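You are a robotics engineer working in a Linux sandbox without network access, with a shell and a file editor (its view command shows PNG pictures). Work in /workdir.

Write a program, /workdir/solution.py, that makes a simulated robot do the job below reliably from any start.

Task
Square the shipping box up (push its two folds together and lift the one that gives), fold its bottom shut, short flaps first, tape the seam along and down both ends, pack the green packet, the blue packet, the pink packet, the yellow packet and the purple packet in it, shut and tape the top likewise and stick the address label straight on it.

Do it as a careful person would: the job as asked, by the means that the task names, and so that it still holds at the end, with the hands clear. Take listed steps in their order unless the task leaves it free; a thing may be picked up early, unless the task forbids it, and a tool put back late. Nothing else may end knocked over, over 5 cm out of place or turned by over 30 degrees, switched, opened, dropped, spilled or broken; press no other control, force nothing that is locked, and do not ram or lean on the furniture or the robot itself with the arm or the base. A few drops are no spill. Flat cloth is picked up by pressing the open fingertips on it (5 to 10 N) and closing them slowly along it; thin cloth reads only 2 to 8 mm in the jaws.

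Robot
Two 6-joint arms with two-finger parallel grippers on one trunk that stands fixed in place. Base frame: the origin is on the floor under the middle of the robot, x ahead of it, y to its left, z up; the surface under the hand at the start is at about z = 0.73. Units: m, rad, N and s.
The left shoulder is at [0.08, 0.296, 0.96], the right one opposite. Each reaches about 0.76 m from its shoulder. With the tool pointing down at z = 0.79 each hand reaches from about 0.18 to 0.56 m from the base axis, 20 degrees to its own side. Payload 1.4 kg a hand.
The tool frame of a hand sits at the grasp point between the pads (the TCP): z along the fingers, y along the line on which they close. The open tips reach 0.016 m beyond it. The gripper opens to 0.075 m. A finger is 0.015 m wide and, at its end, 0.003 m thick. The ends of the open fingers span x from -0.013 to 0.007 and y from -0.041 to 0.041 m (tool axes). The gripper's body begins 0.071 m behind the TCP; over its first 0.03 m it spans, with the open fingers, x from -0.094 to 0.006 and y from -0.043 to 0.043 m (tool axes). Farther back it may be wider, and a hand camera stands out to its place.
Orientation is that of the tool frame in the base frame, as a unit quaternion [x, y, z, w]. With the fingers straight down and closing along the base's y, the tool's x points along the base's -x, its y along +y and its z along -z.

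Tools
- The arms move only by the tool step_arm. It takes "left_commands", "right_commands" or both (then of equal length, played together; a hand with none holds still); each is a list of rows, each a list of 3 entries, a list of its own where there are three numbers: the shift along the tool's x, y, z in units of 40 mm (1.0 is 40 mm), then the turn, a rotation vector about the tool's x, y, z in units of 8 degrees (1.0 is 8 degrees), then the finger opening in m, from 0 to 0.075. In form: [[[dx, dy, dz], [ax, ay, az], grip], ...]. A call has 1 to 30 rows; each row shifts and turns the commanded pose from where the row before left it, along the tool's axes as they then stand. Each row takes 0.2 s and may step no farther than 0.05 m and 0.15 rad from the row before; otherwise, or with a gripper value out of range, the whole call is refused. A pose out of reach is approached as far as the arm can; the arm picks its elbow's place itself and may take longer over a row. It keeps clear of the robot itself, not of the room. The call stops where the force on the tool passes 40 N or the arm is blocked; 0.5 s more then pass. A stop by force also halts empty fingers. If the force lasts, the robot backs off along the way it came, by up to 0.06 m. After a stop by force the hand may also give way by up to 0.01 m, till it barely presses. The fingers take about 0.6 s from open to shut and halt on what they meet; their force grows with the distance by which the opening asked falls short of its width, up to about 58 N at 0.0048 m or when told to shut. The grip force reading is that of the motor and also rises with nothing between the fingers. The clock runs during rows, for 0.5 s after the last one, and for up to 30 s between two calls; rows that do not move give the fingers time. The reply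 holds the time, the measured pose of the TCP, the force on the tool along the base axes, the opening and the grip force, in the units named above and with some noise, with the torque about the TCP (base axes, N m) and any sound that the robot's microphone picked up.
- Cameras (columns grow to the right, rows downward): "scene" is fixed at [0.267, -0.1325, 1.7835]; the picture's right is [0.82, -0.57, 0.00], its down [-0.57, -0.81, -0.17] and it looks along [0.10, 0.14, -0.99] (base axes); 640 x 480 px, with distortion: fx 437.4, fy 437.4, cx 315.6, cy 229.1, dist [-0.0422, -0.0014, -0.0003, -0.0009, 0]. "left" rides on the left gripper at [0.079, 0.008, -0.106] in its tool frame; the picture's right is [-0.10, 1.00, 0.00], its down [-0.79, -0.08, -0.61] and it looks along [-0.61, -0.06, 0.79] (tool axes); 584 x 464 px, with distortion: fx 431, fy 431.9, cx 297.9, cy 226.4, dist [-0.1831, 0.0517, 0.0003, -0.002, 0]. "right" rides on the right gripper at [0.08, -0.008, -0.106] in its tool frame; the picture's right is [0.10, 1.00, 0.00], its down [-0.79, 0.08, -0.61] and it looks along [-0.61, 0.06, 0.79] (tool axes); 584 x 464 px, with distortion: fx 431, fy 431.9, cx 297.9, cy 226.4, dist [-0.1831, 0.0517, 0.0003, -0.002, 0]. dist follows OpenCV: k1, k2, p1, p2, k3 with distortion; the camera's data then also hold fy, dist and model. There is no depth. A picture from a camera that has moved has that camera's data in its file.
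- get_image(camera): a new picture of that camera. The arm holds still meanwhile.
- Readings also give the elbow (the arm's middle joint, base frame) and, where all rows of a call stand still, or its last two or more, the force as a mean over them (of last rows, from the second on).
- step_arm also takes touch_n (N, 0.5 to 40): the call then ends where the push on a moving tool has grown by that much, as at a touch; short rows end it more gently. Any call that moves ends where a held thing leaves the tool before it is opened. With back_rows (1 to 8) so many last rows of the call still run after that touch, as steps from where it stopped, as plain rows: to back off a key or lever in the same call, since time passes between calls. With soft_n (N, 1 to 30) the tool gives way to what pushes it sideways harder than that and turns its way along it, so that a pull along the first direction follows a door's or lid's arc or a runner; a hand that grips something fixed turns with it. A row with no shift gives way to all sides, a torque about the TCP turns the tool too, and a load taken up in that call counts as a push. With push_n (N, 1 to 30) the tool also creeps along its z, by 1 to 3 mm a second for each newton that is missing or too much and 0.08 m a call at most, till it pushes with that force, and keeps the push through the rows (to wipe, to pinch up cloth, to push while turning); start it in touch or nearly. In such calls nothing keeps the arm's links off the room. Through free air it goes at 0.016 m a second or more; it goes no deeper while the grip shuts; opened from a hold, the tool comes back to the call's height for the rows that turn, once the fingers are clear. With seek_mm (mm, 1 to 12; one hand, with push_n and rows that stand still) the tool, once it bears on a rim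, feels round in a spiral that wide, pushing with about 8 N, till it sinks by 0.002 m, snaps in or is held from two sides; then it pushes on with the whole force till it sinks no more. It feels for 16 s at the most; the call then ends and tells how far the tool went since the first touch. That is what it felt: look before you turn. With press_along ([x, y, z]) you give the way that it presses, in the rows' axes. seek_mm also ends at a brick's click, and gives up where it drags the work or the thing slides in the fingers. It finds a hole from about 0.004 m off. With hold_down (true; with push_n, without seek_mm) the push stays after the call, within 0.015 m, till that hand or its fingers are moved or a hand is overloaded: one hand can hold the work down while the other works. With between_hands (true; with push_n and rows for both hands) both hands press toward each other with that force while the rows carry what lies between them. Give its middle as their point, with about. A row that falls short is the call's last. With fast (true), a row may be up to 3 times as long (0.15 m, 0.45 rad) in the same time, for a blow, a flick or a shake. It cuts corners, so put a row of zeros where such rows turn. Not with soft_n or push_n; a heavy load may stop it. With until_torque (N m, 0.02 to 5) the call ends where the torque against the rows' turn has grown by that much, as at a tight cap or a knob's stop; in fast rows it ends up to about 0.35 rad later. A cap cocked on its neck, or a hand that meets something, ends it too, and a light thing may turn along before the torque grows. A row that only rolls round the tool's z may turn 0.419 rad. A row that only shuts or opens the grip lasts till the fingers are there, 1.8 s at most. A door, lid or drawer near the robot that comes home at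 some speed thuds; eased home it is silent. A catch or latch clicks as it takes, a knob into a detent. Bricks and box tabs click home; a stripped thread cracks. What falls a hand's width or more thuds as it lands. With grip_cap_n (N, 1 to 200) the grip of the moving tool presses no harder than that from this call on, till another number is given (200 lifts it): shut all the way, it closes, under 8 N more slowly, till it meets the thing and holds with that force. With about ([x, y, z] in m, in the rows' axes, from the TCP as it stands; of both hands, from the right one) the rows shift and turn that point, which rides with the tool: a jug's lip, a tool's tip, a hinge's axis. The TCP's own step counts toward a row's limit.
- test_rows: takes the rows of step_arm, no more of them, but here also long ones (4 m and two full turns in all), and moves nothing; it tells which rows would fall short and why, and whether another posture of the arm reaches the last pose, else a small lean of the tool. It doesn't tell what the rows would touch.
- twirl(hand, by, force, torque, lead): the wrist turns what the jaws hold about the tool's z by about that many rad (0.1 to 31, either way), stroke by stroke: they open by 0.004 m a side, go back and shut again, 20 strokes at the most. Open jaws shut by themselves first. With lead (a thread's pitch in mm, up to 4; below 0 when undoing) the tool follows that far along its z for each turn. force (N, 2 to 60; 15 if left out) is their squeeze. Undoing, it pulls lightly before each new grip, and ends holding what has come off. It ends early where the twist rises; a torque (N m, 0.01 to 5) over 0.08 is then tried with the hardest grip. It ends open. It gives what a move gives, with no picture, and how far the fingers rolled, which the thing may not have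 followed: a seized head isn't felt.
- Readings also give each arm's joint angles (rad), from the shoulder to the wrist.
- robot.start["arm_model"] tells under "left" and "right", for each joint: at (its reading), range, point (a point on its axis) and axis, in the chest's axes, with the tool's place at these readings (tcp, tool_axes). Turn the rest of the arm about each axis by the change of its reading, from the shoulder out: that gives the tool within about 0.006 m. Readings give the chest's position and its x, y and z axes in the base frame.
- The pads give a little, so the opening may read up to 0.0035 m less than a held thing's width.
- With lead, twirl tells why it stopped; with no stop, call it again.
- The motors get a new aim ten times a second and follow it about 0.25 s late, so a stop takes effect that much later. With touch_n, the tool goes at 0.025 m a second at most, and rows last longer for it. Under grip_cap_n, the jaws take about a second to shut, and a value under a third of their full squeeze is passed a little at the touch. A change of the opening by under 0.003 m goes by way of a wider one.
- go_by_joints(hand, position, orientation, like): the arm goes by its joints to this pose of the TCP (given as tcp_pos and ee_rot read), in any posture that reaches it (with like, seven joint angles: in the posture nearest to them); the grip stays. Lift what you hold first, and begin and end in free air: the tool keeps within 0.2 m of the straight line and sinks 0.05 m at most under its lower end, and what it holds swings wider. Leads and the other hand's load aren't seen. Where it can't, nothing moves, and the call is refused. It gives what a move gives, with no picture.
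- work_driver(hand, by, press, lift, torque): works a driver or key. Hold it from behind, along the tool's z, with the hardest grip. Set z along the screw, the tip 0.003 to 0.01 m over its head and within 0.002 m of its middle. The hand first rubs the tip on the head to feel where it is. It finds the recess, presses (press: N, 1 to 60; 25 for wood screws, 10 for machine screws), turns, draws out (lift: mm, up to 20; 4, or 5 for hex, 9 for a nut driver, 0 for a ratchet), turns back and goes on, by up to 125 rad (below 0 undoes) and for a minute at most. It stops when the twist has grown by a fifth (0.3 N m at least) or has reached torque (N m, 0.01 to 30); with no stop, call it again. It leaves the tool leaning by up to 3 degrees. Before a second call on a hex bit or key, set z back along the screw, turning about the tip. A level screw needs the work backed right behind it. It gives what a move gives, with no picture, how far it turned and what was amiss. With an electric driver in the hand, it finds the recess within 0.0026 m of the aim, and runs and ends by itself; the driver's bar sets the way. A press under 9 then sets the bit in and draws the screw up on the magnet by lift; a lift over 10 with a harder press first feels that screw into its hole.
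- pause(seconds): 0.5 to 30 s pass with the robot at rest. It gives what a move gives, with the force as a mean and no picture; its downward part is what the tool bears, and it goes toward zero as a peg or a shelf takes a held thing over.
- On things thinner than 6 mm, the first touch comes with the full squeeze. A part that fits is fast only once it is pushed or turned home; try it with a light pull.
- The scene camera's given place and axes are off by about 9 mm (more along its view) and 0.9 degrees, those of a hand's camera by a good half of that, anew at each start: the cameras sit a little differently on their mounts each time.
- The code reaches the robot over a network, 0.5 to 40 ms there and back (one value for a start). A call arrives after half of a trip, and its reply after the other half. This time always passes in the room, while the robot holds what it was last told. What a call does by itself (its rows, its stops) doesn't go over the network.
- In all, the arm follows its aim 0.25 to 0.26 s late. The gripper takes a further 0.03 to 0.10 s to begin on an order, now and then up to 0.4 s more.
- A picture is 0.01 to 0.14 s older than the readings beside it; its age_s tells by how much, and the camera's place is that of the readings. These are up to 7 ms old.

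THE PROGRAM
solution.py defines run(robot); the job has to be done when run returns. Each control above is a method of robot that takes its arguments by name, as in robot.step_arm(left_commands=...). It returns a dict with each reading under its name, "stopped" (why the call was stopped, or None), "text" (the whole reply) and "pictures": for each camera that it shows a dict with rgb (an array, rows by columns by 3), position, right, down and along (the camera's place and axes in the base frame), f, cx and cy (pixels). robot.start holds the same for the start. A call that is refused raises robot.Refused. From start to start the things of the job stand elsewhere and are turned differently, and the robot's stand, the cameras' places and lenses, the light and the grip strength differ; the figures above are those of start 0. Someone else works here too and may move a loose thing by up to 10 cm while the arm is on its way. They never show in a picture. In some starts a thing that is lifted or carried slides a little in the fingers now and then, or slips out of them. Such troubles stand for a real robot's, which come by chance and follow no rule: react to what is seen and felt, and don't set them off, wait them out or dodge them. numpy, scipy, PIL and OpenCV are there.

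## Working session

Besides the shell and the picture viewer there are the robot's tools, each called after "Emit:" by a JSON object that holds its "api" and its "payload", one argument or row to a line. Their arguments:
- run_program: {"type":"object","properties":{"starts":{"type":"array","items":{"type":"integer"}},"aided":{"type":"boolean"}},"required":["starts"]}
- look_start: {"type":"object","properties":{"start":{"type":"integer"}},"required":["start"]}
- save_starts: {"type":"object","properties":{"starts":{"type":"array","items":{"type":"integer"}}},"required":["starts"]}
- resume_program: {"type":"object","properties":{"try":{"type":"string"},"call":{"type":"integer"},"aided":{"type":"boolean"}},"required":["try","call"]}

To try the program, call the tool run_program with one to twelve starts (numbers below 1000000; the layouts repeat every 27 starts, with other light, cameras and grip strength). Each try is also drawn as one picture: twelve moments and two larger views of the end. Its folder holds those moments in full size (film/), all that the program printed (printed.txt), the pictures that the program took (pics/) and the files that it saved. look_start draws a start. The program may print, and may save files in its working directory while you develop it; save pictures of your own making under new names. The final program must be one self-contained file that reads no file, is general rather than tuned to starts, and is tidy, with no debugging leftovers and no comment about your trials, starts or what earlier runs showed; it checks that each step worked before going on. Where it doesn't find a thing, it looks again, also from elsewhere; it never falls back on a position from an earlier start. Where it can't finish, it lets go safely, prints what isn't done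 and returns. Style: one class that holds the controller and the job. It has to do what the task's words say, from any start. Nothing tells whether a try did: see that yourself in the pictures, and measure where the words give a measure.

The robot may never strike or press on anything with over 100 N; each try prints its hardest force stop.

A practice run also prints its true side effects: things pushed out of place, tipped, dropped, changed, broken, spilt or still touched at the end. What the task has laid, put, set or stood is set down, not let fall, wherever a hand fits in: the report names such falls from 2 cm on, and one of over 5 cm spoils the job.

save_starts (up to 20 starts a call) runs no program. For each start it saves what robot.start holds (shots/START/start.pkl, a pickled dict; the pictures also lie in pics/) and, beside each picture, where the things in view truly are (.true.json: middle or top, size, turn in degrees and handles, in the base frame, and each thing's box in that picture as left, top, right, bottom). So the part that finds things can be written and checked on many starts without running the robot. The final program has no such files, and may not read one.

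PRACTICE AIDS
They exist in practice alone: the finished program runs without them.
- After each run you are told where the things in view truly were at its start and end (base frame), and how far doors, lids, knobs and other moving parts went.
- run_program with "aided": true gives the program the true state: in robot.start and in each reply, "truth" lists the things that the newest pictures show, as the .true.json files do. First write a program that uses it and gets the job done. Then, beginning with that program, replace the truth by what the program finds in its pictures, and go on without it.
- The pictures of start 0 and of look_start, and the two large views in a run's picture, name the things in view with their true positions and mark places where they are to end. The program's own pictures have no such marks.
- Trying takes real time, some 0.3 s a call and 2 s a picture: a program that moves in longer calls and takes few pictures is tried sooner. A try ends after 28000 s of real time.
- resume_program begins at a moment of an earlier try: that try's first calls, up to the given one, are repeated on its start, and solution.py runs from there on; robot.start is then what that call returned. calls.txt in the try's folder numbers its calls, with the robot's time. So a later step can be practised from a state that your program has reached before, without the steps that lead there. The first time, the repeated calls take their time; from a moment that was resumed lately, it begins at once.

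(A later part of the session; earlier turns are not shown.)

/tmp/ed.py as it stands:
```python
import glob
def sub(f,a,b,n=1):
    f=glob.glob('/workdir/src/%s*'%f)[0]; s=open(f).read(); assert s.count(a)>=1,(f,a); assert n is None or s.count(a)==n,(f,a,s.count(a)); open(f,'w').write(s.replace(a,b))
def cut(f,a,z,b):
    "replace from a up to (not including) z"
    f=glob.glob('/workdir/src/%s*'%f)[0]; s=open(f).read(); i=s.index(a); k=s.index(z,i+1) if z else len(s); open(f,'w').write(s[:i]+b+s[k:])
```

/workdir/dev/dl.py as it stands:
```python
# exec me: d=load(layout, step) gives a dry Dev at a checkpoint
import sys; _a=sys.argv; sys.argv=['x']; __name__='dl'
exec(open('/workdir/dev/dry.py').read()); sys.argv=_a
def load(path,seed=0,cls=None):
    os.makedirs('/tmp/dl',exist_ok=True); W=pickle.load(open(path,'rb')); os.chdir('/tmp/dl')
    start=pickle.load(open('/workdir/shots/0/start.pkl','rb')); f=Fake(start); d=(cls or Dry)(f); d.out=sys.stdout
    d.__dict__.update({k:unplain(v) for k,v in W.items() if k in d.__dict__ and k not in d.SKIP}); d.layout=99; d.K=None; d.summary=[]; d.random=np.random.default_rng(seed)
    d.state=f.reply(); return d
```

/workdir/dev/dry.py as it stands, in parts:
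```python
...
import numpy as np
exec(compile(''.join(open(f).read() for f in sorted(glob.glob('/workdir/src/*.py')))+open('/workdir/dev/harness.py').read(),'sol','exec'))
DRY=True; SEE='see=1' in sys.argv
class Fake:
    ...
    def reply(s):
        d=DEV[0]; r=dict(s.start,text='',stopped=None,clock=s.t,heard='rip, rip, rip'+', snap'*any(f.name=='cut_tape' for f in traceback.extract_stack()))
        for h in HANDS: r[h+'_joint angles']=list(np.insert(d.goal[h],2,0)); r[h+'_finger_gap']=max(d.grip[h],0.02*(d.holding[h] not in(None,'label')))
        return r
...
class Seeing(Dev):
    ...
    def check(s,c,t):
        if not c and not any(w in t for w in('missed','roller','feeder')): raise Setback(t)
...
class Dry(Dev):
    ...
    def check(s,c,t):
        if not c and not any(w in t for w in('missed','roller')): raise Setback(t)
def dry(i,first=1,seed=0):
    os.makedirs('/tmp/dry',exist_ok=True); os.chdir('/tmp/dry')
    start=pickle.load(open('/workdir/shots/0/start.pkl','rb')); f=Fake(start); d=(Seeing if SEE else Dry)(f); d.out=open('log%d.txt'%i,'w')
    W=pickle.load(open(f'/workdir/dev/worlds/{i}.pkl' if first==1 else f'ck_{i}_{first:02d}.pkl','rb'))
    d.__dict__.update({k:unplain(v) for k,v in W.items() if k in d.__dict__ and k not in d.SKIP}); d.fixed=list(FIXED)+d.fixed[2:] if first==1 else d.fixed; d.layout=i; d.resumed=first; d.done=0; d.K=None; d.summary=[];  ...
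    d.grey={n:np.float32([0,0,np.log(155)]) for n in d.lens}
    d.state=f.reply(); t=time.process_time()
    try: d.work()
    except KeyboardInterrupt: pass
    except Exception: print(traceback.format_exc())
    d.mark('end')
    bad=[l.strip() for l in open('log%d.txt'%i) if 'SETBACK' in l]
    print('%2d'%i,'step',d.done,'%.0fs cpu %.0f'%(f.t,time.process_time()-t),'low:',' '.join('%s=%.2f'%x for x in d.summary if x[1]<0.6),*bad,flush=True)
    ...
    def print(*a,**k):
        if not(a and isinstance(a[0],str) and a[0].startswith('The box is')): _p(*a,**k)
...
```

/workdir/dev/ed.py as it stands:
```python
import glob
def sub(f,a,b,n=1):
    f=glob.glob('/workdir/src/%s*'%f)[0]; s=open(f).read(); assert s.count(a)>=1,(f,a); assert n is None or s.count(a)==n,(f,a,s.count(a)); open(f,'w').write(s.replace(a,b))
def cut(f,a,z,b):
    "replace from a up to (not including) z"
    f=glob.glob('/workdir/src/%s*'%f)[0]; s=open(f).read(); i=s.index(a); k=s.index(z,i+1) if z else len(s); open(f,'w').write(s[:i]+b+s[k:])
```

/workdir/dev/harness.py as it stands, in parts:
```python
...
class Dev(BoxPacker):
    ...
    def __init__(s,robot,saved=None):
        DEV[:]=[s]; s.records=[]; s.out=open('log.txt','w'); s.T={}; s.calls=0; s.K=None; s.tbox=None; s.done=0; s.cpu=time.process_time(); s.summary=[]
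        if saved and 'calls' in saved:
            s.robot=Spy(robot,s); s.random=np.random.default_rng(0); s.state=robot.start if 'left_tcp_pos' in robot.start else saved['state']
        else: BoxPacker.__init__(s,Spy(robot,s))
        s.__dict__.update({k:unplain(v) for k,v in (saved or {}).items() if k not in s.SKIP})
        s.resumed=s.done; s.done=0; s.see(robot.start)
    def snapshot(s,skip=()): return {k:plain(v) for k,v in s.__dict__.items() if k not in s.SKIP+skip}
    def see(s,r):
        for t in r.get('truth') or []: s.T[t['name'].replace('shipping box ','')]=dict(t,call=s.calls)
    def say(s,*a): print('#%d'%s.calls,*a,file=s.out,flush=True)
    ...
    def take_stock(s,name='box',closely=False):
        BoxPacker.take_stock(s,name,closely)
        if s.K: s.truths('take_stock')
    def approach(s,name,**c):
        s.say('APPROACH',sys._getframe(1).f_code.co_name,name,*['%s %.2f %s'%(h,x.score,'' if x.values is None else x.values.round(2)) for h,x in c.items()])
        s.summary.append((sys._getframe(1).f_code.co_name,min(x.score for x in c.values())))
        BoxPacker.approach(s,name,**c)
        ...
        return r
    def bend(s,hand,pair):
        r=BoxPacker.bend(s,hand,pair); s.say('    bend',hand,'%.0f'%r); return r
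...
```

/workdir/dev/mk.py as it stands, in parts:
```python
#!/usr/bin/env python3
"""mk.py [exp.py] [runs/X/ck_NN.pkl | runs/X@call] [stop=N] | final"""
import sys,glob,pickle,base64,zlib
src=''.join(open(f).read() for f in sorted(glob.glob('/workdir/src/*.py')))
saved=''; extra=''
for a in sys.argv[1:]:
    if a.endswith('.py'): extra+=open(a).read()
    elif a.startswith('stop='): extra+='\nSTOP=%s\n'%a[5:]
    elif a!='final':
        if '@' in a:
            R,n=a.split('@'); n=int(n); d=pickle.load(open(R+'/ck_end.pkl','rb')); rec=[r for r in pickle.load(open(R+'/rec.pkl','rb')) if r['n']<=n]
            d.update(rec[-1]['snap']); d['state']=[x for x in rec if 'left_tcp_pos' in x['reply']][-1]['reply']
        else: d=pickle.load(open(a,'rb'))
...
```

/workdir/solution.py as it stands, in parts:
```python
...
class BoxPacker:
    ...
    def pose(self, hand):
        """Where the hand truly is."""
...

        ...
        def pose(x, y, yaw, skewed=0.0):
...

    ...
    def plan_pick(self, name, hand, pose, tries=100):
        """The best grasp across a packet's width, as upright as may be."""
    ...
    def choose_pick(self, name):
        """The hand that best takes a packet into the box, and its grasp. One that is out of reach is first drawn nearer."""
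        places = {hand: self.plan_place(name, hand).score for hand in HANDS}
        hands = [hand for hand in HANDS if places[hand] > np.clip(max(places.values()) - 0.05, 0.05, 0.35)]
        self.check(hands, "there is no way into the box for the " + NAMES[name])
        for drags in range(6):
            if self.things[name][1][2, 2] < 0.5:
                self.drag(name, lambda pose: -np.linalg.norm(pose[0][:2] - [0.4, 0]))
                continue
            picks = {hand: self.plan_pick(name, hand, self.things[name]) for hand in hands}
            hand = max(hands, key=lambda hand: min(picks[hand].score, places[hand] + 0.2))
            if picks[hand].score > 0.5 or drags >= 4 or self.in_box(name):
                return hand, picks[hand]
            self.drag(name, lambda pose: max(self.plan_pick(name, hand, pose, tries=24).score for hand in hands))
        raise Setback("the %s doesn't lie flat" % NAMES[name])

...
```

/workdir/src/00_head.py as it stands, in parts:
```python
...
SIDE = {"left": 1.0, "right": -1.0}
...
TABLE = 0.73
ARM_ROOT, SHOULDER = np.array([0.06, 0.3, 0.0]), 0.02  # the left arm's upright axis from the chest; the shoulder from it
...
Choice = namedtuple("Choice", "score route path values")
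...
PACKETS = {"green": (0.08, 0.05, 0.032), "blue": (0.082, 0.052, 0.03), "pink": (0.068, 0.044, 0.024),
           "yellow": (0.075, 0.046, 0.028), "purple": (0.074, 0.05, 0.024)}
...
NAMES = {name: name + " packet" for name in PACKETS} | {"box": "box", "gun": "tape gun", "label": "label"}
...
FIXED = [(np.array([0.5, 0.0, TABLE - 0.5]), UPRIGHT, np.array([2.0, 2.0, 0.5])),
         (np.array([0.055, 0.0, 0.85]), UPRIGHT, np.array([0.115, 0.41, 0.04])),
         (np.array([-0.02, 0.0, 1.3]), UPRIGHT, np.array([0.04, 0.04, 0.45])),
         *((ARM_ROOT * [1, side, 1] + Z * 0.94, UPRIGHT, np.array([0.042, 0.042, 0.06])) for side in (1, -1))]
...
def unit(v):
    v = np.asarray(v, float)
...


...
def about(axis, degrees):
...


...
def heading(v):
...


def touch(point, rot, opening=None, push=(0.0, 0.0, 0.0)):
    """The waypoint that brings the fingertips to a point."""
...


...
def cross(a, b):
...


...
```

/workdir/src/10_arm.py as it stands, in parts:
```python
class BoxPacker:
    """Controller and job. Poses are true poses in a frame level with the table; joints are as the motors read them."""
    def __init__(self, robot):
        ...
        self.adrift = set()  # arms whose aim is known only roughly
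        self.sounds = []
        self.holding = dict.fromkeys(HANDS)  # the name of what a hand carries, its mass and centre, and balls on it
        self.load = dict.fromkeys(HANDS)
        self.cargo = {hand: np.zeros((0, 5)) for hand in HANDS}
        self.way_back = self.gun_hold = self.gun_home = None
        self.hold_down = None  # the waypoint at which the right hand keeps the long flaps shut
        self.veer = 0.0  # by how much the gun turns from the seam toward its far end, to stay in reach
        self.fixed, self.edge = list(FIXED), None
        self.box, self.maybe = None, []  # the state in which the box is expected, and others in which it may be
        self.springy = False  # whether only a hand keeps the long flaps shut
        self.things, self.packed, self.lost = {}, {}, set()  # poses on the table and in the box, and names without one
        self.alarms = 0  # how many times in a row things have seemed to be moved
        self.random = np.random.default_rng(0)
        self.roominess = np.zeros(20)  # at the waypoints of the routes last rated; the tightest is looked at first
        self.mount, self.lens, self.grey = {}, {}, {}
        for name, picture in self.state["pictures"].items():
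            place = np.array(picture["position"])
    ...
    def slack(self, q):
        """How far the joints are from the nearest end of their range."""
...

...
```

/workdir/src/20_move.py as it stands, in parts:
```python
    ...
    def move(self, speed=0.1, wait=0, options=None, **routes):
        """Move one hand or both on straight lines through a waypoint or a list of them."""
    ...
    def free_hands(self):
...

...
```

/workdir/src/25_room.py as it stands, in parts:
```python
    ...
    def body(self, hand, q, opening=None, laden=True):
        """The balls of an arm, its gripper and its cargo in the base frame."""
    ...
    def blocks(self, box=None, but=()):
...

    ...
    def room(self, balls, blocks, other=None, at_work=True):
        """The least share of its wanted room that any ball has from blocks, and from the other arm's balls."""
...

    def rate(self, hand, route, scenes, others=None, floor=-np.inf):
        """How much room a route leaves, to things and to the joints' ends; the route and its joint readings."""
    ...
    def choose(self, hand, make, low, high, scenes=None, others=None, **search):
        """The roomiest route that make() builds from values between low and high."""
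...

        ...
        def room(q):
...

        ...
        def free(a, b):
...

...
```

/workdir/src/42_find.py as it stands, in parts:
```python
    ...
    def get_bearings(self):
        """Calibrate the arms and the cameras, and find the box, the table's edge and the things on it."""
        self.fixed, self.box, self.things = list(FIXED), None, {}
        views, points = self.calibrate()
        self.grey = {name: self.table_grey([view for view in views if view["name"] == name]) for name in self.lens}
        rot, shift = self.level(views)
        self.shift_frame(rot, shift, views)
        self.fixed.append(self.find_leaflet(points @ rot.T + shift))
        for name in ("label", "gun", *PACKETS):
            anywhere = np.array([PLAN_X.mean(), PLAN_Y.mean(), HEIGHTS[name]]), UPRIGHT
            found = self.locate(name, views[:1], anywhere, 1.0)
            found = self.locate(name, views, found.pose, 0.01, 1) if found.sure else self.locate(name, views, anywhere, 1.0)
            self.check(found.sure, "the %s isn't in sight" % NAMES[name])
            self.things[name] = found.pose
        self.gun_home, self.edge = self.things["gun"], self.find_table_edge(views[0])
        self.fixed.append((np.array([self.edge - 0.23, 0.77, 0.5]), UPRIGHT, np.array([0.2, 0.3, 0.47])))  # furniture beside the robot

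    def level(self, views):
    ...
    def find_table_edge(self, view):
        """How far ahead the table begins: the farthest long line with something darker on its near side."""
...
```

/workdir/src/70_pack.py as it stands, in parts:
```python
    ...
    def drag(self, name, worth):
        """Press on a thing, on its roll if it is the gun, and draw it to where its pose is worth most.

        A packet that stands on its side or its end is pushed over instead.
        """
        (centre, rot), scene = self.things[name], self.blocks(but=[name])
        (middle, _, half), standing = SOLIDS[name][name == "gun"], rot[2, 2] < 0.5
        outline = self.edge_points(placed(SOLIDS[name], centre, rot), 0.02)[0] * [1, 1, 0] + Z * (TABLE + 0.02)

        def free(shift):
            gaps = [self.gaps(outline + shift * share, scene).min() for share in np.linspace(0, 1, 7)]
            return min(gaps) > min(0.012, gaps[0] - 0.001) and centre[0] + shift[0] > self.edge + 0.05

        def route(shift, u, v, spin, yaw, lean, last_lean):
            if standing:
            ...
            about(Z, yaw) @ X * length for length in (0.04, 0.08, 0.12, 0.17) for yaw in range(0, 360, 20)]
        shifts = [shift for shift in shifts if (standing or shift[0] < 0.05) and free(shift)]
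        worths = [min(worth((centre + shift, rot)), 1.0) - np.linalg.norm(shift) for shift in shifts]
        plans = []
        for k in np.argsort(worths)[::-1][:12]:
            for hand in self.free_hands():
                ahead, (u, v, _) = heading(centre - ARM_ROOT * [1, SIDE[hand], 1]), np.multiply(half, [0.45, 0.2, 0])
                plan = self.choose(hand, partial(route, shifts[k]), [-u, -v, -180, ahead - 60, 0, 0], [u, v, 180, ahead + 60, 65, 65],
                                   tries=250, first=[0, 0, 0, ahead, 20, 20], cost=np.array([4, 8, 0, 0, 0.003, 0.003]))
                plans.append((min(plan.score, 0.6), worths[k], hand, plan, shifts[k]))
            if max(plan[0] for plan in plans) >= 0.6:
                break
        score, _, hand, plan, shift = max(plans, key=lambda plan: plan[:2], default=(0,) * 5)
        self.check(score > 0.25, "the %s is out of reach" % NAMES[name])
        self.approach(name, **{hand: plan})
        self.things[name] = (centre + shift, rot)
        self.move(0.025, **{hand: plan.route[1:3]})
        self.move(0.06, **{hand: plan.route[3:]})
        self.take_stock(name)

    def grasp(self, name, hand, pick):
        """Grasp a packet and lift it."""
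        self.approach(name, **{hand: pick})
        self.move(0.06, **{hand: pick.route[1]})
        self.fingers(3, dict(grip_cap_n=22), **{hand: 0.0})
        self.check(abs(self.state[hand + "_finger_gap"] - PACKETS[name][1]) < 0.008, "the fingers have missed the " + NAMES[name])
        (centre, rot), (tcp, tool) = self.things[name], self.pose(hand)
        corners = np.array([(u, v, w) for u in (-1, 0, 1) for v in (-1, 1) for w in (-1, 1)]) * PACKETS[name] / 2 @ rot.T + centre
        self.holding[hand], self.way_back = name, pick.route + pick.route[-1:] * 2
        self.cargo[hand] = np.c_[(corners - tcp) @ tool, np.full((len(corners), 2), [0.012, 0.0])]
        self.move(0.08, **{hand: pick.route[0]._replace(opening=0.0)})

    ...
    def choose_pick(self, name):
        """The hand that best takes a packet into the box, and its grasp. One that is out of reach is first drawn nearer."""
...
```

```bash
cd /workdir; cat > dev/e11.py <<'EOF'
exec(open('/workdir/dev/ed.py').read())
sub('70','''        def free(shift):
            gaps = [self.gaps(outline + shift * share, scene).min() for share in np.linspace(0, 1, 7)]
            return min(gaps) > min(0.012, gaps[0] - 0.001) and centre[0] + shift[0] > self.edge + 0.05
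''','''        def free(shift):
            """On its way the thing may brush other packets. It stays on the part of the table where the work lay."""
            gaps = [self.gaps(outline + shift * share, firm if 0 < share < 1 else scene).min() for share in np.linspace(0, 1, 7)]
            return min(gaps) > min(0.012, gaps[0] - 0.001) and np.all((centre + shift)[:2] > [self.edge + 0.05, min(self.rim, centre[1])])
''')
sub('70','''(centre, rot), scene = self.things[name], self.blocks(but=[name])''','''(centre, rot), scene, firm = self.things[name], self.blocks(but=[name]), self.blocks(but=[name, *PACKETS])''')
sub('70','''        score, _, hand, plan, shift = max(plans, key=lambda plan: plan[:2], default=(0,) * 5)
        self.check(score > 0.25, "the %s is out of reach" % NAMES[name])
''','''        self.check(plans, "the %s is hemmed in" % NAMES[name])
        _, _, hand, plan, shift = max(plans, key=lambda plan: plan[:2])
        plan = Choice(*self.rate(hand, plan.route, [self.blocks()] * 7), plan.values)
        self.check(plan.score > 0.15, "the %s is out of reach" % NAMES[name])
''')
sub('70','tries=250, first=[0, 0, 0, ahead','tries=350, first=[0, 0, 0, ahead')
sub('42','''        self.gun_home, self.edge = self.things["gun"], self.find_table_edge(views[0])
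''','''        self.gun_home, self.edge = self.things["gun"], self.find_table_edge(views[0])
        self.rim = min(centre[1] for centre, _ in self.things.values()) - 0.02
''')
sub('10','''        self.fixed, self.edge = list(FIXED), None
''','''        self.fixed = list(FIXED)
        self.edge = self.rim = None  # how near to the robot and how far to its right the table is known to go
''')
EOF
python3 dev/e11.py
python3 - <<'EOF'
import re
s=open('/workdir/dev/dry.py').read()
s=s.replace("    d.grey={n:","    d.rim=min(c[1] for c,_ in d.things.values())-0.02\n    d.grey={n:")
open('/workdir/dev/dry.py','w').write(s)
s=open('/workdir/dev/dl.py').read()
s=s.replace("    d.state=f.reply()","    d.rim=d.rim or -0.22; d.state=f.reply()")
open('/workdir/dev/dl.py','w').write(s)
s=open('/workdir/dev/harness.py').read()
s=s.replace("s.resumed=s.done; s.done=0; s.see(robot.start)","s.resumed=s.done; s.done=0; s.see(robot.start); s.__dict__.setdefault('rim',-0.22)")
open('/workdir/dev/harness.py','w').write(s)
EOF
time python3 dev/dry.py 10 first=7 stop=9;  grep -E "SETBACK|STEP|APPROACH|SPOT" /tmp/dry/log10.txt | cut -c1-200 | tail -40
```

```text
10 step 7 25s cpu 30 low: drag=0.30 drag=0.21 #144 SETBACK the pink packet is out of reach drag < choose_pick < pack
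#136 STEP 7 packing the pink packet t=0 cpu=0
#136 APPROACH drag pink right 0.30 [ -0.01   0.   -43.43  36.04  58.55  45.66]
#140 APPROACH drag pink right 0.21 [ -0.01   0.   -73.94  23.8   30.87  30.77]
#144 SETBACK the pink packet is out of reach drag < choose_pick < pack
real	0m30.285s
user	0m30.101s
sys	0m0.032s
```

```bash
cd /workdir; cat > dev/e11.py <<'EOF'
exec(open('/workdir/dev/ed.py').read())
cut('70','        def free(shift):','    def grasp(self','''        def way_of(shift, bow):
            """The shift so far at some share of the way, which may bow to one side."""
            return lambda share: shift * share + cross(Z, unit(shift)) * bow * min(share, 1 - share) * 2

        def free(way):
            """On its way the thing may brush other packets. It stays on the part of the table where the work lay."""
            gaps = [self.gaps(outline + way(share), firm if 0 < share < 1 else scene).min() for share in np.linspace(0, 1, 9)]
            return min(gaps) > min(0.012, gaps[0] - 0.001) and np.all((centre + way(1))[:2] > [self.edge + 0.05, min(self.rim, centre[1])])

        def route(way, u, v, spin, yaw, lean, last_lean):
            ahead = unit(way(0.5))
            if standing:
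                point, press, draw = centre + Z * (centre[2] - TABLE - 0.009) - ahead * (half[2] + 0.015), 0 * Z, 0 * Z
            else:
                point, press = centre + rot @ (middle + [u, v, half[2]]) - ahead * 0.007, -Z * (9.0 if name == "gun" else 3.5)
                draw = press + ahead * 5 * (name == "gun")
            if max(lean, last_lean) > 42:  # a finger that lies low on its corner doesn't grip
                spin = 90 * round(spin / 90)
            return [touch(point + way(share) + Z * up, about(Z, yaw) @ about(Y, 180 - lean - (last_lean - lean) * share) @ about(Z, spin),
                          0.0, push) for share, up, push in ((0, 0.025, 0 * Z), (0, 0.003, 0 * Z), (0, 0.001, press), (0.5, 0.001, draw),
                                                             (1, 0.001, draw), (1, 0.001, 0 * Z), (1, 0.025, 0 * Z))]

        shifts = [rot[:, 2] * length for length in (0.055, -0.055)] if standing else [
            about(Z, yaw) @ X * length for length in (0.04, 0.08, 0.12, 0.17, 0.22) for yaw in range(0, 360, 20)]
        bows = (0, 0.07, -0.07) if name in PACKETS and not standing else (0,)
        ways = [next(filter(free, (way_of(shift, bow) for bow in bows if abs(bow) < 0.5 * np.linalg.norm(shift))), None)
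                for shift in shifts if standing or shift[0] < 0.05]
        ways = [(min(worth((centre + way(1), rot)), 1.0) - np.linalg.norm(way(1)), way) for way in ways if way]
        plans = []
        for gain, way in sorted(ways, key=lambda pair: -pair[0])[:12]:
            for hand in self.free_hands():
                ahead, (u, v, _) = heading(centre - ARM_ROOT * [1, SIDE[hand], 1]), np.multiply(half, [0.45, 0.2, 0])
                plan = self.choose(hand, partial(route, way), [-u, -v, -180, ahead - 60, 0, 0], [u, v, 180, ahead + 60, 65, 65],
                                   tries=350, first=[0, 0, 0, ahead, 20, 20], cost=np.array([4, 8, 0, 0, 0.003, 0.003]))
                plans.append((min(plan.score, 0.6) + 0.3 * gain, hand, plan, way))
            if max(plan.score for _, _, plan, _ in plans) >= 0.6:
                break
        self.check(plans, "the %s is hemmed in" % NAMES[name])
        _, hand, plan, way = max(plans, key=lambda plan: plan[0] - 9 * (plan[2].score < -0.05))
        plan = Choice(*self.rate(hand, plan.route, [self.blocks()] * 7), plan.values)
        self.check(plan.score > 0.15, "the %s is out of reach" % NAMES[name])
        self.approach(name, **{hand: plan})
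        self.things[name] = (centre + way(1), rot)
        self.move(0.025, **{hand: plan.route[1:3]})
        self.move(0.06, **{hand: plan.route[3:]})
        self.take_stock(name)

''')
EOF
cp src/70_pack.py /tmp/70_before_bow.py; python3 dev/e11.py
python3 - <<'EOF'
s=open('/workdir/dev/harness.py').read()
s=s.replace("    def bend(s,hand,pair):","""    def drag(s,name,worth):
        a=s.things[name][0]; BoxPacker.drag(s,name,worth); s.say('DRAGGED',name,a[:2],s.things[name][0][:2])
    def bend(s,hand,pair):""")
open('/workdir/dev/harness.py','w').write(s)
EOF
time python3 dev/dry.py 10 first=7 stop=9;  grep -E "SETBACK|STEP|APPROACH|SPOT|DRAG" /tmp/dry/log10.txt | cut -c1-200 | tail -40; grep -n "drag(" src/*.py
```

```text
10 step 9 90s cpu 45 low: drag=0.16 drag=0.23 place=0.54
#136 STEP 7 packing the pink packet t=0 cpu=0
#136 APPROACH drag pink right 0.16 [-0.01 -0.   91.91  3.55 43.08 42.32]
#140 DRAGGED pink [ 0.761 -0.199] [ 0.747 -0.12 ]
#140 APPROACH drag pink right 0.23 [  0.     0.   -91.75  30.25  43.46  42.51]
#144 DRAGGED pink [ 0.747 -0.12 ] [ 0.707 -0.051]
#144 APPROACH drag pink right 0.78 [ -0.    -0.   -12.5   13.39  51.41  22.65]
#148 DRAGGED pink [ 0.707 -0.051] [ 0.537 -0.051]
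#148 APPROACH grasp pink right 0.89 [16.21 -2.73  4.43]
#159 STEP 8 packing the yellow packet t=66 cpu=35
#159 APPROACH grasp yellow right 0.68 [ 42.2  -17.63 -10.86]
src/60_gun.py:114:            self.drag("gun", self.gun_reach)
src/70_pack.py:51:    def drag(self, name, worth):
src/70_pack.py:151:                self.drag(name, lambda pose: -np.linalg.norm(pose[0][:2] - [0.4, 0]))
src/70_pack.py:157:            self.drag(name, lambda pose: max(self.plan_pick(name, hand, pose, tries=24).score for hand in hands))
real	0m45.807s
user	0m45.706s
sys	0m0.064s
```

```bash
cd /workdir; cat > dev/e11.py <<'EOF'
exec(open('/workdir/dev/ed.py').read())
cut('70','        def free(way):','        def route(way,','''        def toll(way):
            """Brushing other packets costs something; hitting the rest, or leaving the known part of the table, is ruled out."""
            points = [outline + way(share) for share in np.linspace(0, 1, 9)]
            gaps, firm_gaps = ([self.gaps(there, blocks).min() for there in points] for blocks in (scene, firm))
            wanted = min(0.012, gaps[0] - 0.001)
            if min(gaps[-1], *firm_gaps) < wanted or np.any((centre + way(1))[:2] < [self.edge + 0.05, min(self.rim, centre[1])]):
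                return np.inf
            return np.linalg.norm(way(0.5)) * 2 + 0.6 * (min(gaps) < wanted)

''')
cut('70','        ways = [next(filter','        plans = []','''        ways = [min((way_of(shift, bow) for bow in bows if abs(bow) < 0.5 * np.linalg.norm(shift)), key=toll)
                for shift in shifts if standing or shift[0] < 0.05]
        ways = [(min(worth((centre + way(1), rot)), 1.0) - toll(way), way) for way in ways if toll(way) < np.inf]
''')
sub('70','''        _, hand, plan, way = max(plans, key=lambda plan: plan[0] - 9 * (plan[2].score < -0.05))
''','''        _, hand, plan, way = max(plans, key=lambda plan: (plan[2].score > -0.05, plan[0]))
''')
EOF
python3 dev/e11.py
time python3 dev/dry.py 10 20 first=5 stop=10;  grep -hE "SETBACK|STEP|APPROACH|SPOT|DRAG" /tmp/dry/log10.txt /tmp/dry/log20.txt| cut -c1-200 | tail -60; python3 dev/mk.py; python3 -c "import ast;ast.parse(open('solution.py').read())"
```

```text
10 step 7 81s cpu 49 low: place=0.53 drag=0.29 #140 SETBACK the pink packet is out of reach drag < drag < choose_pick < pack
20 step 10 159s cpu 45 low: place=0.40 place=0.48
#103 STEP 5 packing the green packet t=0 cpu=0
#103 SPOT bring_box 0.85 [ 0.391  0.09  79.972] room 0.85 {'right': 1.0, 'left': 1.0} 1.1s
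#103 APPROACH steer box left 1.00 [0. 0.]
#110 APPROACH grasp green left 0.85 [44.48 -2.01 -0.57]
#123 STEP 6 packing the blue packet t=42 cpu=13
#123 APPROACH grasp blue left 0.78 [-15.84  10.18 -12.  ]
#136 STEP 7 packing the pink packet t=68 cpu=25
#136 APPROACH drag pink right 0.29 [-0.01  0.   41.09 34.81 58.36 46.2 ]
#140 DRAGGED pink [ 0.761 -0.199] [ 0.723 -0.213]
#140 SETBACK the pink packet is out of reach drag < drag < choose_pick < pack
#101 STEP 5 packing the green packet t=0 cpu=0
#101 SPOT bring_box 1.00 [ 0.36  0.09 80.  ] room 1.12 {'right': 1.0, 'left': 1.0} 0.3s
#101 APPROACH steer box left 1.00 [-0.06 -2.32]
#108 APPROACH grasp green left 0.79 [52.   10.14  0.67]
#121 STEP 6 packing the blue packet t=42 cpu=11
#121 APPROACH grasp blue left 0.88 [40.15 -0.04 -0.27]
#134 STEP 7 packing the pink packet t=69 cpu=21
#134 APPROACH grasp pink left 0.72 [47.08 12.72  7.37]
#145 STEP 8 packing the yellow packet t=94 cpu=28
#145 APPROACH drag yellow left 0.89 [  0.01  -0.   -11.81 -39.52  57.53  26.25]
#149 DRAGGED yellow [ 0.694 -0.023] [0.584 0.168]
#149 APPROACH grasp yellow left 1.00 [0. 0. 0.]
#160 STEP 9 packing the purple packet t=133 cpu=39
#160 APPROACH grasp purple right 0.90 [27.08  2.72  0.08]
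real	1m34.772s
user	1m34.559s
sys	0m0.056s
```

```bash
cd /workdir; cat > dev/e11.py <<'EOF'
exec(open('/workdir/dev/ed.py').read())
sub('70','''        self.check(hands, "there is no way into the box for the " + NAMES[name])
''','''        self.check(hands, "there is no way into the box for the " + NAMES[name])

        def worth(pose):
            score = max(self.plan_pick(name, hand, pose, tries=24).score for hand in hands)
            return score if score > 0 else -15 * np.linalg.norm(pose[0][:2] - [0.5, 0.05])

''')
sub('70','self.drag(name, lambda pose: max(self.plan_pick(name, hand, pose, tries=24).score for hand in hands))','self.drag(name, worth)')
EOF
python3 dev/e11.py
time python3 dev/dry.py 10 first=7 stop=9;  grep -hE "SETBACK|STEP|APPROACH|SPOT|DRAG" /tmp/dry/log10.txt | cut -c1-200 | tail -60; python3 dev/mk.py; python3 -c "import ast;ast.parse(open('solution.py').read())"; tail -5 solution.py | cut -c1-200
```

```text
10 step 7 0s cpu 14 low:  #136 SETBACK the pink packet is out of reach drag < drag < choose_pick < pack
#136 STEP 7 packing the pink packet t=0 cpu=0
#136 SETBACK the pink packet is out of reach drag < drag < choose_pick < pack
        d.say('END t=%.0f cpu=%.0f'%(d.state['clock'],time.process_time()-d.cpu)); d.mark('end'); pickle.dump(d.records,open('rec.pkl','wb'))
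STOP=99
def main(d): d.work()

SAVED=''
real	0m14.354s
user	0m14.253s
sys	0m0.056s
```

```bash
cd /workdir; cat > dev/e11.py <<'EOF'
exec(open('/workdir/dev/ed.py').read())
sub('70','key=lambda pair: -pair[0])[:12]:','key=lambda pair: -pair[0])[:30]:')
sub('70','if max(plan.score for _, _, plan, _ in plans) >= 0.6:','if max(plan.score for _, _, plan, _ in plans) >= (0.6 if len(plans) < 24 else 0.0):')
EOF
python3 dev/e11.py
time python3 dev/dry.py 10 first=7 stop=9;  grep -hE "SETBACK|STEP|APPROACH|SPOT|DRAG" /tmp/dry/log10.txt | cut -c1-200 | tail -60; python3 dev/mk.py
```

```text
10 step 7 0s cpu 17 low:  #136 SETBACK the pink packet is out of reach drag < drag < choose_pick < pack
#136 STEP 7 packing the pink packet t=0 cpu=0
#136 SETBACK the pink packet is out of reach drag < drag < choose_pick < pack
real	0m17.921s
user	0m17.665s
sys	0m0.062s
```

```bash
cd /workdir; cat > /tmp/t1.py <<'EOF'
exec(open('/workdir/dev/dl.py').read())
d=load('/tmp/dry/ck_10_07.pkl')
oc=d.choose
def ch(hand,make,*a,**k):
    r=oc(hand,make,*a,**k)
    if len(r.values)==6 and hand=='right':
        sc=d.blocks()
        print(hand,make.args[0](0.5)[:2],make.args[0](1)[:2],'%.2f'%r.score,r.values,'slack %.2f'%(d.slack(r.path)/0.12),[round(float(d.room(d.body(hand,q,0.0),sc)[0]),2) for q in r.path])
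    return r
d.choose=ch
try: d.choose_pick('pink')
except Setback as e: print(e)
EOF
python3 /tmp/t1.py | cut -c1-220
```

```text
#136 PLACE pink left held 0 0.91 [ 0.728  4.595  2.191 -0.     0.009 -0.179 10.958 -1.027  0.011 -0.013]
#136 PLACE pink right held 0 0.60 [  2.687  -6.146   0.595  -0.005   0.009  48.    -25.415  -8.101  -0.019   0.035]
right [-0.03   0.052] [-0.06   0.104] -0.40 [  0.011  -0.001 108.773   6.759  48.793  34.592] slack 0.03 [1.13, 0.12, 0.13, -0.22, -0.2, -0.2, 1.77]
right [-0.015  0.084] [-0.03   0.167] -0.42 [ 0.015 -0.001 85.022 15.511 51.636 53.612] slack 0.53 [0.8, 0.17, 0.17, -0.16, 0.17, 0.17, 0.57]
right [-0.01   0.059] [-0.021  0.118] -0.14 [   0.002    0.003 -104.447   13.498   42.795   47.424] slack 0.46 [0.84, 0.15, 0.16, 0.05, 1.23, 1.23, 1.78]
right [-0.02   0.035] [-0.04   0.069] -0.56 [-0.008  0.004 86.562 -8.46  40.362 32.771] slack 0.24 [1.29, 0.28, 0.28, -0.39, 0.09, 0.09, 2.05]
right [-0.007  0.039] [-0.014  0.079] -0.18 [ -0.004   0.001 -67.062  11.592  43.061  43.628] slack -0.02 [0.79, -0.02, -0.02, -0.02, 0.17, 0.17, 0.76]
right [-0.015  0.013] [-0.031  0.026] -0.46 [   0.01    -0.001 -103.876    3.312   50.612   42.154] slack -0.20 [0.93, 0.17, 0.17, -0.1, -0.25, -0.25, 0.91]
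right [-0.01   0.017] [-0.02   0.035] -0.24 [   0.007    0.002 -121.945    8.514   45.978   43.49 ] slack 0.43 [1.05, 0.07, -0.05, 0.09, -0.04, -0.04, 0.75]
right [-0.019  0.007] [-0.038  0.014] -0.35 [ 0.015 -0.004 89.101  3.206 52.152 37.666] slack -0.09 [0.93, 0.58, 0.58, 0.06, -0.1, -0.1, 1.43]
right [-0.003  0.02 ] [-0.007  0.039] -0.47 [  0.015  -0.002 -60.118   7.652  51.422  49.404] slack 0.09 [0.81, -0.21, -0.21, -0.21, -0.21, -0.21, 1.06]
right [-0.02  0.  ] [-0.04  0.  ] -0.24 [ 0.005  0.001 51.581 -4.692 45.502 33.604] slack 0.87 [1.18, 0.13, -0.0, -0.09, -0.07, -0.07, 1.89]
right [-0.019 -0.007] [-0.038 -0.014] -0.59 [ -0.013   0.001 -81.458  20.469  41.448  34.809] slack -0.16 [1.39, -0.04, -0.19, -0.42, -0.24, -0.24, 1.72]
the pink packet is out of reach
```

```bash
cd /workdir; cat > dev/e11.py <<'EOF'
exec(open('/workdir/dev/ed.py').read())
cut('70','        plans = []\n        for gain, way','        self.things[name] = (centre + way(1), rot)','''        plans = []
        for gain, way in sorted(ways, key=lambda pair: -pair[0])[:12]:
            for hand in self.free_hands():
                ahead, (u, v, _) = heading(centre - ARM_ROOT * [1, SIDE[hand], 1]), np.multiply(half, [0.45, 0.2, 0])
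                plan = self.choose(hand, partial(route, way), [-u, -v, -180, ahead - 60, 0, 0], [u, v, 180, ahead + 60, 65, 65],
                                   tries=500, first=[0, 0, 0, ahead, 20, 20], cost=np.array([4, 8, 0, 0, 0.003, 0.003]))
                if plan.score > -0.25:  # with its costs set aside, such a plan still has room
                    plans.append((min(plan.score, 0.6) + 0.3 * gain, hand, plan._replace(score=plan.score + 0.25), way))
            if any(plan.score > 0.85 for _, _, plan, _ in plans):
                break
        self.check(plans, "the %s is out of reach" % NAMES[name])
        _, hand, plan, way = max(plans, key=lambda plan: plan[0])
        self.approach(name, **{hand: plan})
''')
EOF
python3 dev/e11.py
time python3 dev/dry.py 10 first=7 stop=9;  grep -hE "SETBACK|STEP|APPROACH|SPOT|DRAG" /tmp/dry/log10.txt | cut -c1-200 | tail -60; python3 dev/mk.py
```

```text
10 step 9 76s cpu 45 low: drag=0.18 drag=0.37 place=0.52
#136 STEP 7 packing the pink packet t=0 cpu=0
#136 APPROACH drag pink right 0.18 [ -0.01  -0.   125.73   4.31  42.33  41.5 ]
#140 DRAGGED pink [ 0.761 -0.199] [ 0.747 -0.12 ]
#140 APPROACH drag pink right 0.37 [-0.01 -0.   52.09  2.41 42.69 14.3 ]
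#144 DRAGGED pink [ 0.747 -0.12 ] [0.579 0.021]
#144 APPROACH grasp pink right 0.90 [31.19  0.03 -0.45]
#155 STEP 8 packing the yellow packet t=53 cpu=36
#155 APPROACH grasp yellow right 0.69 [ 42.12 -18.    -9.68]
real	0m45.747s
user	0m45.666s
sys	0m0.044s
```

Emit:
{"api": "run_program", "payload": {
  "starts": [109,125,128,130,132,118,112,114,116,117,119,120],
  "aided": true
}}

```text
start 109: the program ran to its end; ended at 856 s after 350 calls; force stops 3, the hardest at 40 N; side effects: none; picture: runs/060_start109/film.png
truly, at the start (base frame, m): shipping box middle [0.365, 0.185, 0.732], turned -90.0 degrees; green packet middle [0.57, 0.216, 0.746], turned 122.0 degrees; shipping box inside top [0.32, 0.185, 0.818], turned -90.0 degrees; blue packet middle [0.581, 0.106, 0.745], turned -4.0 degrees; pink packet middle [0.605, 0.025, 0.742], turned -71.0 degrees; yellow packet middle [0.564, -0.117, 0.744], turned 83.0 degrees; purple packet middle [0.222, -0.171, 0.742], turned 108.0 degrees; address label middle [0.43, -0.2, 0.805], turned -90.0 degrees; shipping box back wall middle [0.365, 0.015, 0.742], turned to 178.0 degrees (shut 90.0, open 0.0); shipping box back bottom flap middle [0.271, 0.015, 0.742], turned to 0.0 degrees (shut 90.0, open 0.0); shipping box back top flap middle [0.459, 0.015, 0.742], turned to 0.0 degrees (shut 90.0, open 0.0); label feeder middle [0.456, -0.2, 0.767], turned -90.0 degrees; shipping box left bottom flap middle [0.275, 0.22, 0.739], turned to 0.0 degrees (shut 90.0, open 0.0); shipping box left wall middle [0.365, 0.22, 0.739], turned to 2.0 degrees (shut 90.0, open 0.0); shipping box front bottom flap middle [0.271, 0.185, 0.732], turned to 0.0 degrees (shut 90.0, open 0.0); shipping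 box left top flap middle [0.455, 0.22, 0.739], turned to 0.0 degrees (shut 90.0, open 0.0)
truly, at the end (base frame, m): shipping box middle [0.272, 0.098, 0.782], turned 74.0 degrees; green packet middle [0.575, 0.199, 0.755], turned 124.0 degrees; shipping box inside top [0.355, 0.074, 0.738], turned 74.0 degrees; blue packet middle [0.581, 0.106, 0.745], turned -4.0 degrees; pink packet middle [0.605, 0.025, 0.742], turned -71.0 degrees; yellow packet middle [0.564, -0.117, 0.744], turned 83.0 degrees; purple packet middle [0.222, -0.171, 0.742], turned 108.0 degrees; address label middle [0.43, -0.2, 0.805], turned -90.0 degrees; shipping box right top flap middle [0.388, 0.188, 0.872], turned to 0.1 degrees (shut 90.0, open 0.0); shipping box front top flap middle [0.272, 0.098, 0.876], turned to 1.1 degrees (shut 90.0, open 0.0); red tape gun middle [0.425, 0.41, 0.759], turned 11.0 degrees; shipping box right wall middle [0.388, 0.188, 0.782], turned to 92.0 degrees (shut 90.0, open 0.0); shipping box right bottom flap middle [0.374, 0.147, 0.736], turned to 89.9 degrees (shut 90.0, open 0.0); shipping box left top flap middle [0.321, -0.045, 0.872], turned to 0.9 degrees (shut 90.0, open 0.0); label feeder middle [0.456, -0.2, 0.767], turned -90.0 degrees; shipping box back top flap middle [0.436, 0.044, 0.876], turned to 1.0 degrees (shut 90.0, open 0.0)
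truly, parts that move: shipping box back wall turns from 90 (shut) to 0 (open) degrees: 178 at the start, 45 to 178 on the way, 88 at the end; shipping box back bottom flap turns from 90 (shut) to 0 (open) degrees: 0 at the start, 0 to 90.3 on the way, 90.2 at the end; shipping box back top flap turns from 90 (shut) to 0 (open) degrees: 0 at the start, 0 to 1.8 on the way, 1 at the end; shipping box left bottom flap turns from 90 (shut) to 0 (open) degrees: 0 at the start, 0 to 151.6 on the way, 89.9 at the end; shipping box left wall turns from 90 (shut) to 0 (open) degrees: 2 at the start, 2 to 135 on the way, 92 at the end; shipping box front bottom flap turns from 90 (shut) to 0 (open) degrees: 0 at the start, -0.2 to 90.3 on the way, 90.1 at the end; shipping box left top flap turns from 90 (shut) to 0 (open) degrees: 0 at the start, 0 to 0.9 on the way, 0.9 at the end; shipping box front top flap turns from 90 (shut) to 0 (open) degrees: 0 at the start, 0 to 1.1 on the way, 1.1 at the end
sealing the bottom: stopped in row 2 (left hand): the arm was blocked; the commanded pose is now the measured one
packing the green packet: stopped in row 1 (left hand): the force on the tool passed its limit at 40 N (the readings are from after the stop); the commanded pose is now the measured one
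packing the green packet: not where it was: green
packing the green packet: not where it was: green
packing the green packet: stopped in row 2 (left hand): the force on the tool passed its limit at 40 N (the readings are from after the stop); the commanded pose is now the measured one
packing the green packet: not where it was: green
packing the green packet: the fingers have missed the green packet
packing the green packet: the green packet is out of reach
Not done: packing the green packet, packing the blue packet, packing the pink packet, packing the yellow packet, packing the purple packet, sealing the top, laying the tape gun down, sticking the label

start 125: the program ran to its end; ended at 1077 s after 431 calls; force stops 0; side effects: none; picture: runs/060_start125/film.png
truly, at the start (base frame, m): shipping box middle [0.467, 0.214, 0.732], turned -103.0 degrees; green packet middle [0.677, 0.261, 0.746], turned 17.0 degrees; shipping box inside top [0.424, 0.224, 0.818], turned -103.0 degrees; blue packet middle [0.694, 0.149, 0.745], turned -117.0 degrees; pink packet middle [0.646, 0.041, 0.742], turned -80.0 degrees; yellow packet middle [0.668, -0.068, 0.744], turned -148.0 degrees; purple packet middle [0.394, -0.186, 0.742], turned 33.0 degrees; address label middle [0.507, -0.175, 0.805], turned -81.0 degrees; shipping box front bottom flap middle [0.376, 0.234, 0.732], turned to 0.0 degrees (shut 90.0, open 0.0); shipping box left bottom flap middle [0.387, 0.268, 0.739], turned to 0.0 degrees (shut 90.0, open 0.0); shipping box left wall middle [0.475, 0.248, 0.739], turned to 2.0 degrees (shut 90.0, open 0.0); shipping box back bottom flap middle [0.338, 0.069, 0.742], turned to 0.0 degrees (shut 90.0, open 0.0); shipping box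 right bottom flap middle [0.335, 0.034, 0.735], turned to -0.0 degrees (shut 90.0, open 0.0); shipping box back wall middle [0.43, 0.048, 0.742], turned to 178.0 degrees (shut 90.0, open 0.0); shipping box right wall middle [0.422, 0.014, 0.735], turned to 2.0 degrees (shut 90.0, open 0.0); shipping box left top flap middle [0.563, 0.229, 0.739], turned to 0.0 degrees (shut 90.0, open 0.0)
truly, at the end (base frame, m): shipping box middle [0.381, 0.167, 0.782], turned 32.0 degrees; address label middle [0.399, 0.119, 0.835], turned -58.0 degrees; small tub middle [0.09, 0.648, 1.0], turned 90.0 degrees; shipping box front top flap middle [0.404, 0.13, 0.833], turned to 90.2 degrees (shut 90.0, open 0.0); shipping box right top flap middle [0.492, 0.134, 0.829], turned to 90.0 degrees (shut 90.0, open 0.0); shipping box left top flap middle [0.359, 0.05, 0.829], turned to 90.0 degrees (shut 90.0, open 0.0)
truly, parts that move: shipping box front bottom flap turns from 90 (shut) to 0 (open) degrees: 0 at the start, -0.3 to 90.3 on the way, 90.1 at the end; shipping box left bottom flap turns from 90 (shut) to 0 (open) degrees: 0 at the start, 0 to 149.4 on the way, 89.7 at the end; shipping box left wall turns from 90 (shut) to 0 (open) degrees: 2 at the start, 2 to 135 on the way, 90.7 at the end; shipping box back bottom flap turns from 90 (shut) to 0 (open) degrees: 0 at the start, 0 to 90.3 on the way, 90 at the end; shipping box right bottom flap turns from 90 (shut) to 0 (open) degrees: -0 at the start, -0 to 145.7 on the way, 89.7 at the end; shipping box back wall turns from 90 (shut) to 0 (open) degrees: 178 at the start, 45 to 178 on the way, 89.3 at the end; shipping box right wall turns from 90 (shut) to 0 (open) degrees: 2 at the start, 2 to 135 on the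 way, 90.7 at the end; shipping box left top flap turns from 90 (shut) to 0 (open) degrees: 0 at the start, 0 to 146.9 on the way, 90 at the end
The box is packed, taped and labelled.

start 128: the program ran to its end; ended at 2040 s after 853 calls; force stops 5, the hardest at 48 N; side effects: parcel front top is still touched; pack pumice was dropped, not set down; green packet was let fall 2 cm into its place; yellow packet was let fall 5 cm into its place; picture: runs/060_start128/film.png
truly, at the start (base frame, m): shipping box middle [0.465, 0.235, 0.732], turned -90.0 degrees; green packet middle [0.691, 0.31, 0.746], turned -61.0 degrees; shipping box inside top [0.42, 0.235, 0.818], turned -90.0 degrees; blue packet middle [0.679, 0.186, 0.745], turned -25.0 degrees; pink packet middle [0.657, 0.088, 0.742], turned -86.0 degrees; yellow packet middle [0.694, -0.023, 0.744], turned -129.0 degrees; purple packet middle [0.368, -0.111, 0.742], turned -108.0 degrees; address label middle [0.53, -0.15, 0.805], turned -90.0 degrees; shipping box left bottom flap middle [0.375, 0.27, 0.739], turned to 0.0 degrees (shut 90.0, open 0.0); shipping box front bottom flap middle [0.371, 0.235, 0.732], turned to 0.0 degrees (shut 90.0, open 0.0); shipping box left wall middle [0.465, 0.27, 0.739], turned to 2.0 degrees (shut 90.0, open 0.0); shipping box back bottom flap middle [0.371, 0.065, 0.742], turned to 0.0 degrees (shut 90.0, open 0.0); shipping box right bottom flap middle [0.375, 0.03, 0.735], turned to -0.0 degrees (shut 90.0, open 0.0); shipping box back wall middle [0.465, 0.065, 0.742], turned to 178.0 degrees (shut 90.0, open 0.0); shipping box left top flap middle [0.555, 0.27, 0.739], turned to 0.0 degrees (shut 90.0, open 0.0); shipping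 box front top flap middle [0.559, 0.235, 0.732], turned to 0.0 degrees (shut 90.0, open 0.0)
truly, at the end (base frame, m): shipping box middle [0.184, 0.093, 0.764], turned 91.0 degrees; green packet middle [0.403, 0.147, 0.746], turned -93.0 degrees; blue packet middle [0.309, 0.106, 0.759], turned -82.0 degrees; pink packet middle [0.255, 0.098, 0.739], turned -85.0 degrees; yellow packet middle [0.226, 0.096, 0.76], turned -179.0 degrees; purple packet middle [0.298, 0.092, 0.783], turned 1.0 degrees; address label middle [0.53, -0.15, 0.805], turned -90.0 degrees; shipping box right top flap middle [0.247, 0.219, 0.87], turned to 1.3 degrees (shut 90.0, open 0.0); tub's lid middle [0.09, 0.698, 1.048], turned 90.0 degrees; small tub middle [0.09, 0.698, 1.0], turned 90.0 degrees; shipping box right wall middle [0.266, 0.219, 0.782], turned to 87.7 degrees (shut 90.0, open 0.0); shipping box back top flap middle [0.316, 0.102, 0.885], turned to 25.6 degrees (shut 90.0, open 0.0); shipping box front top flap middle [0.164, 0.093, 0.856], turned to 0.6 degrees (shut 90.0, open 0.0); shipping box left top flap middle [0.251, -0.023, 0.871], turned to 1.4 degrees (shut 90.0, open 0.0); shipping box right bottom flap middle [0.279, 0.176, 0.737], turned to 89.7 degrees (shut 90.0, open 0.0); shipping box back wall middle [0.353, 0.103, 0.802], turned to 92.3 degrees (shut 90.0, open 0.0)
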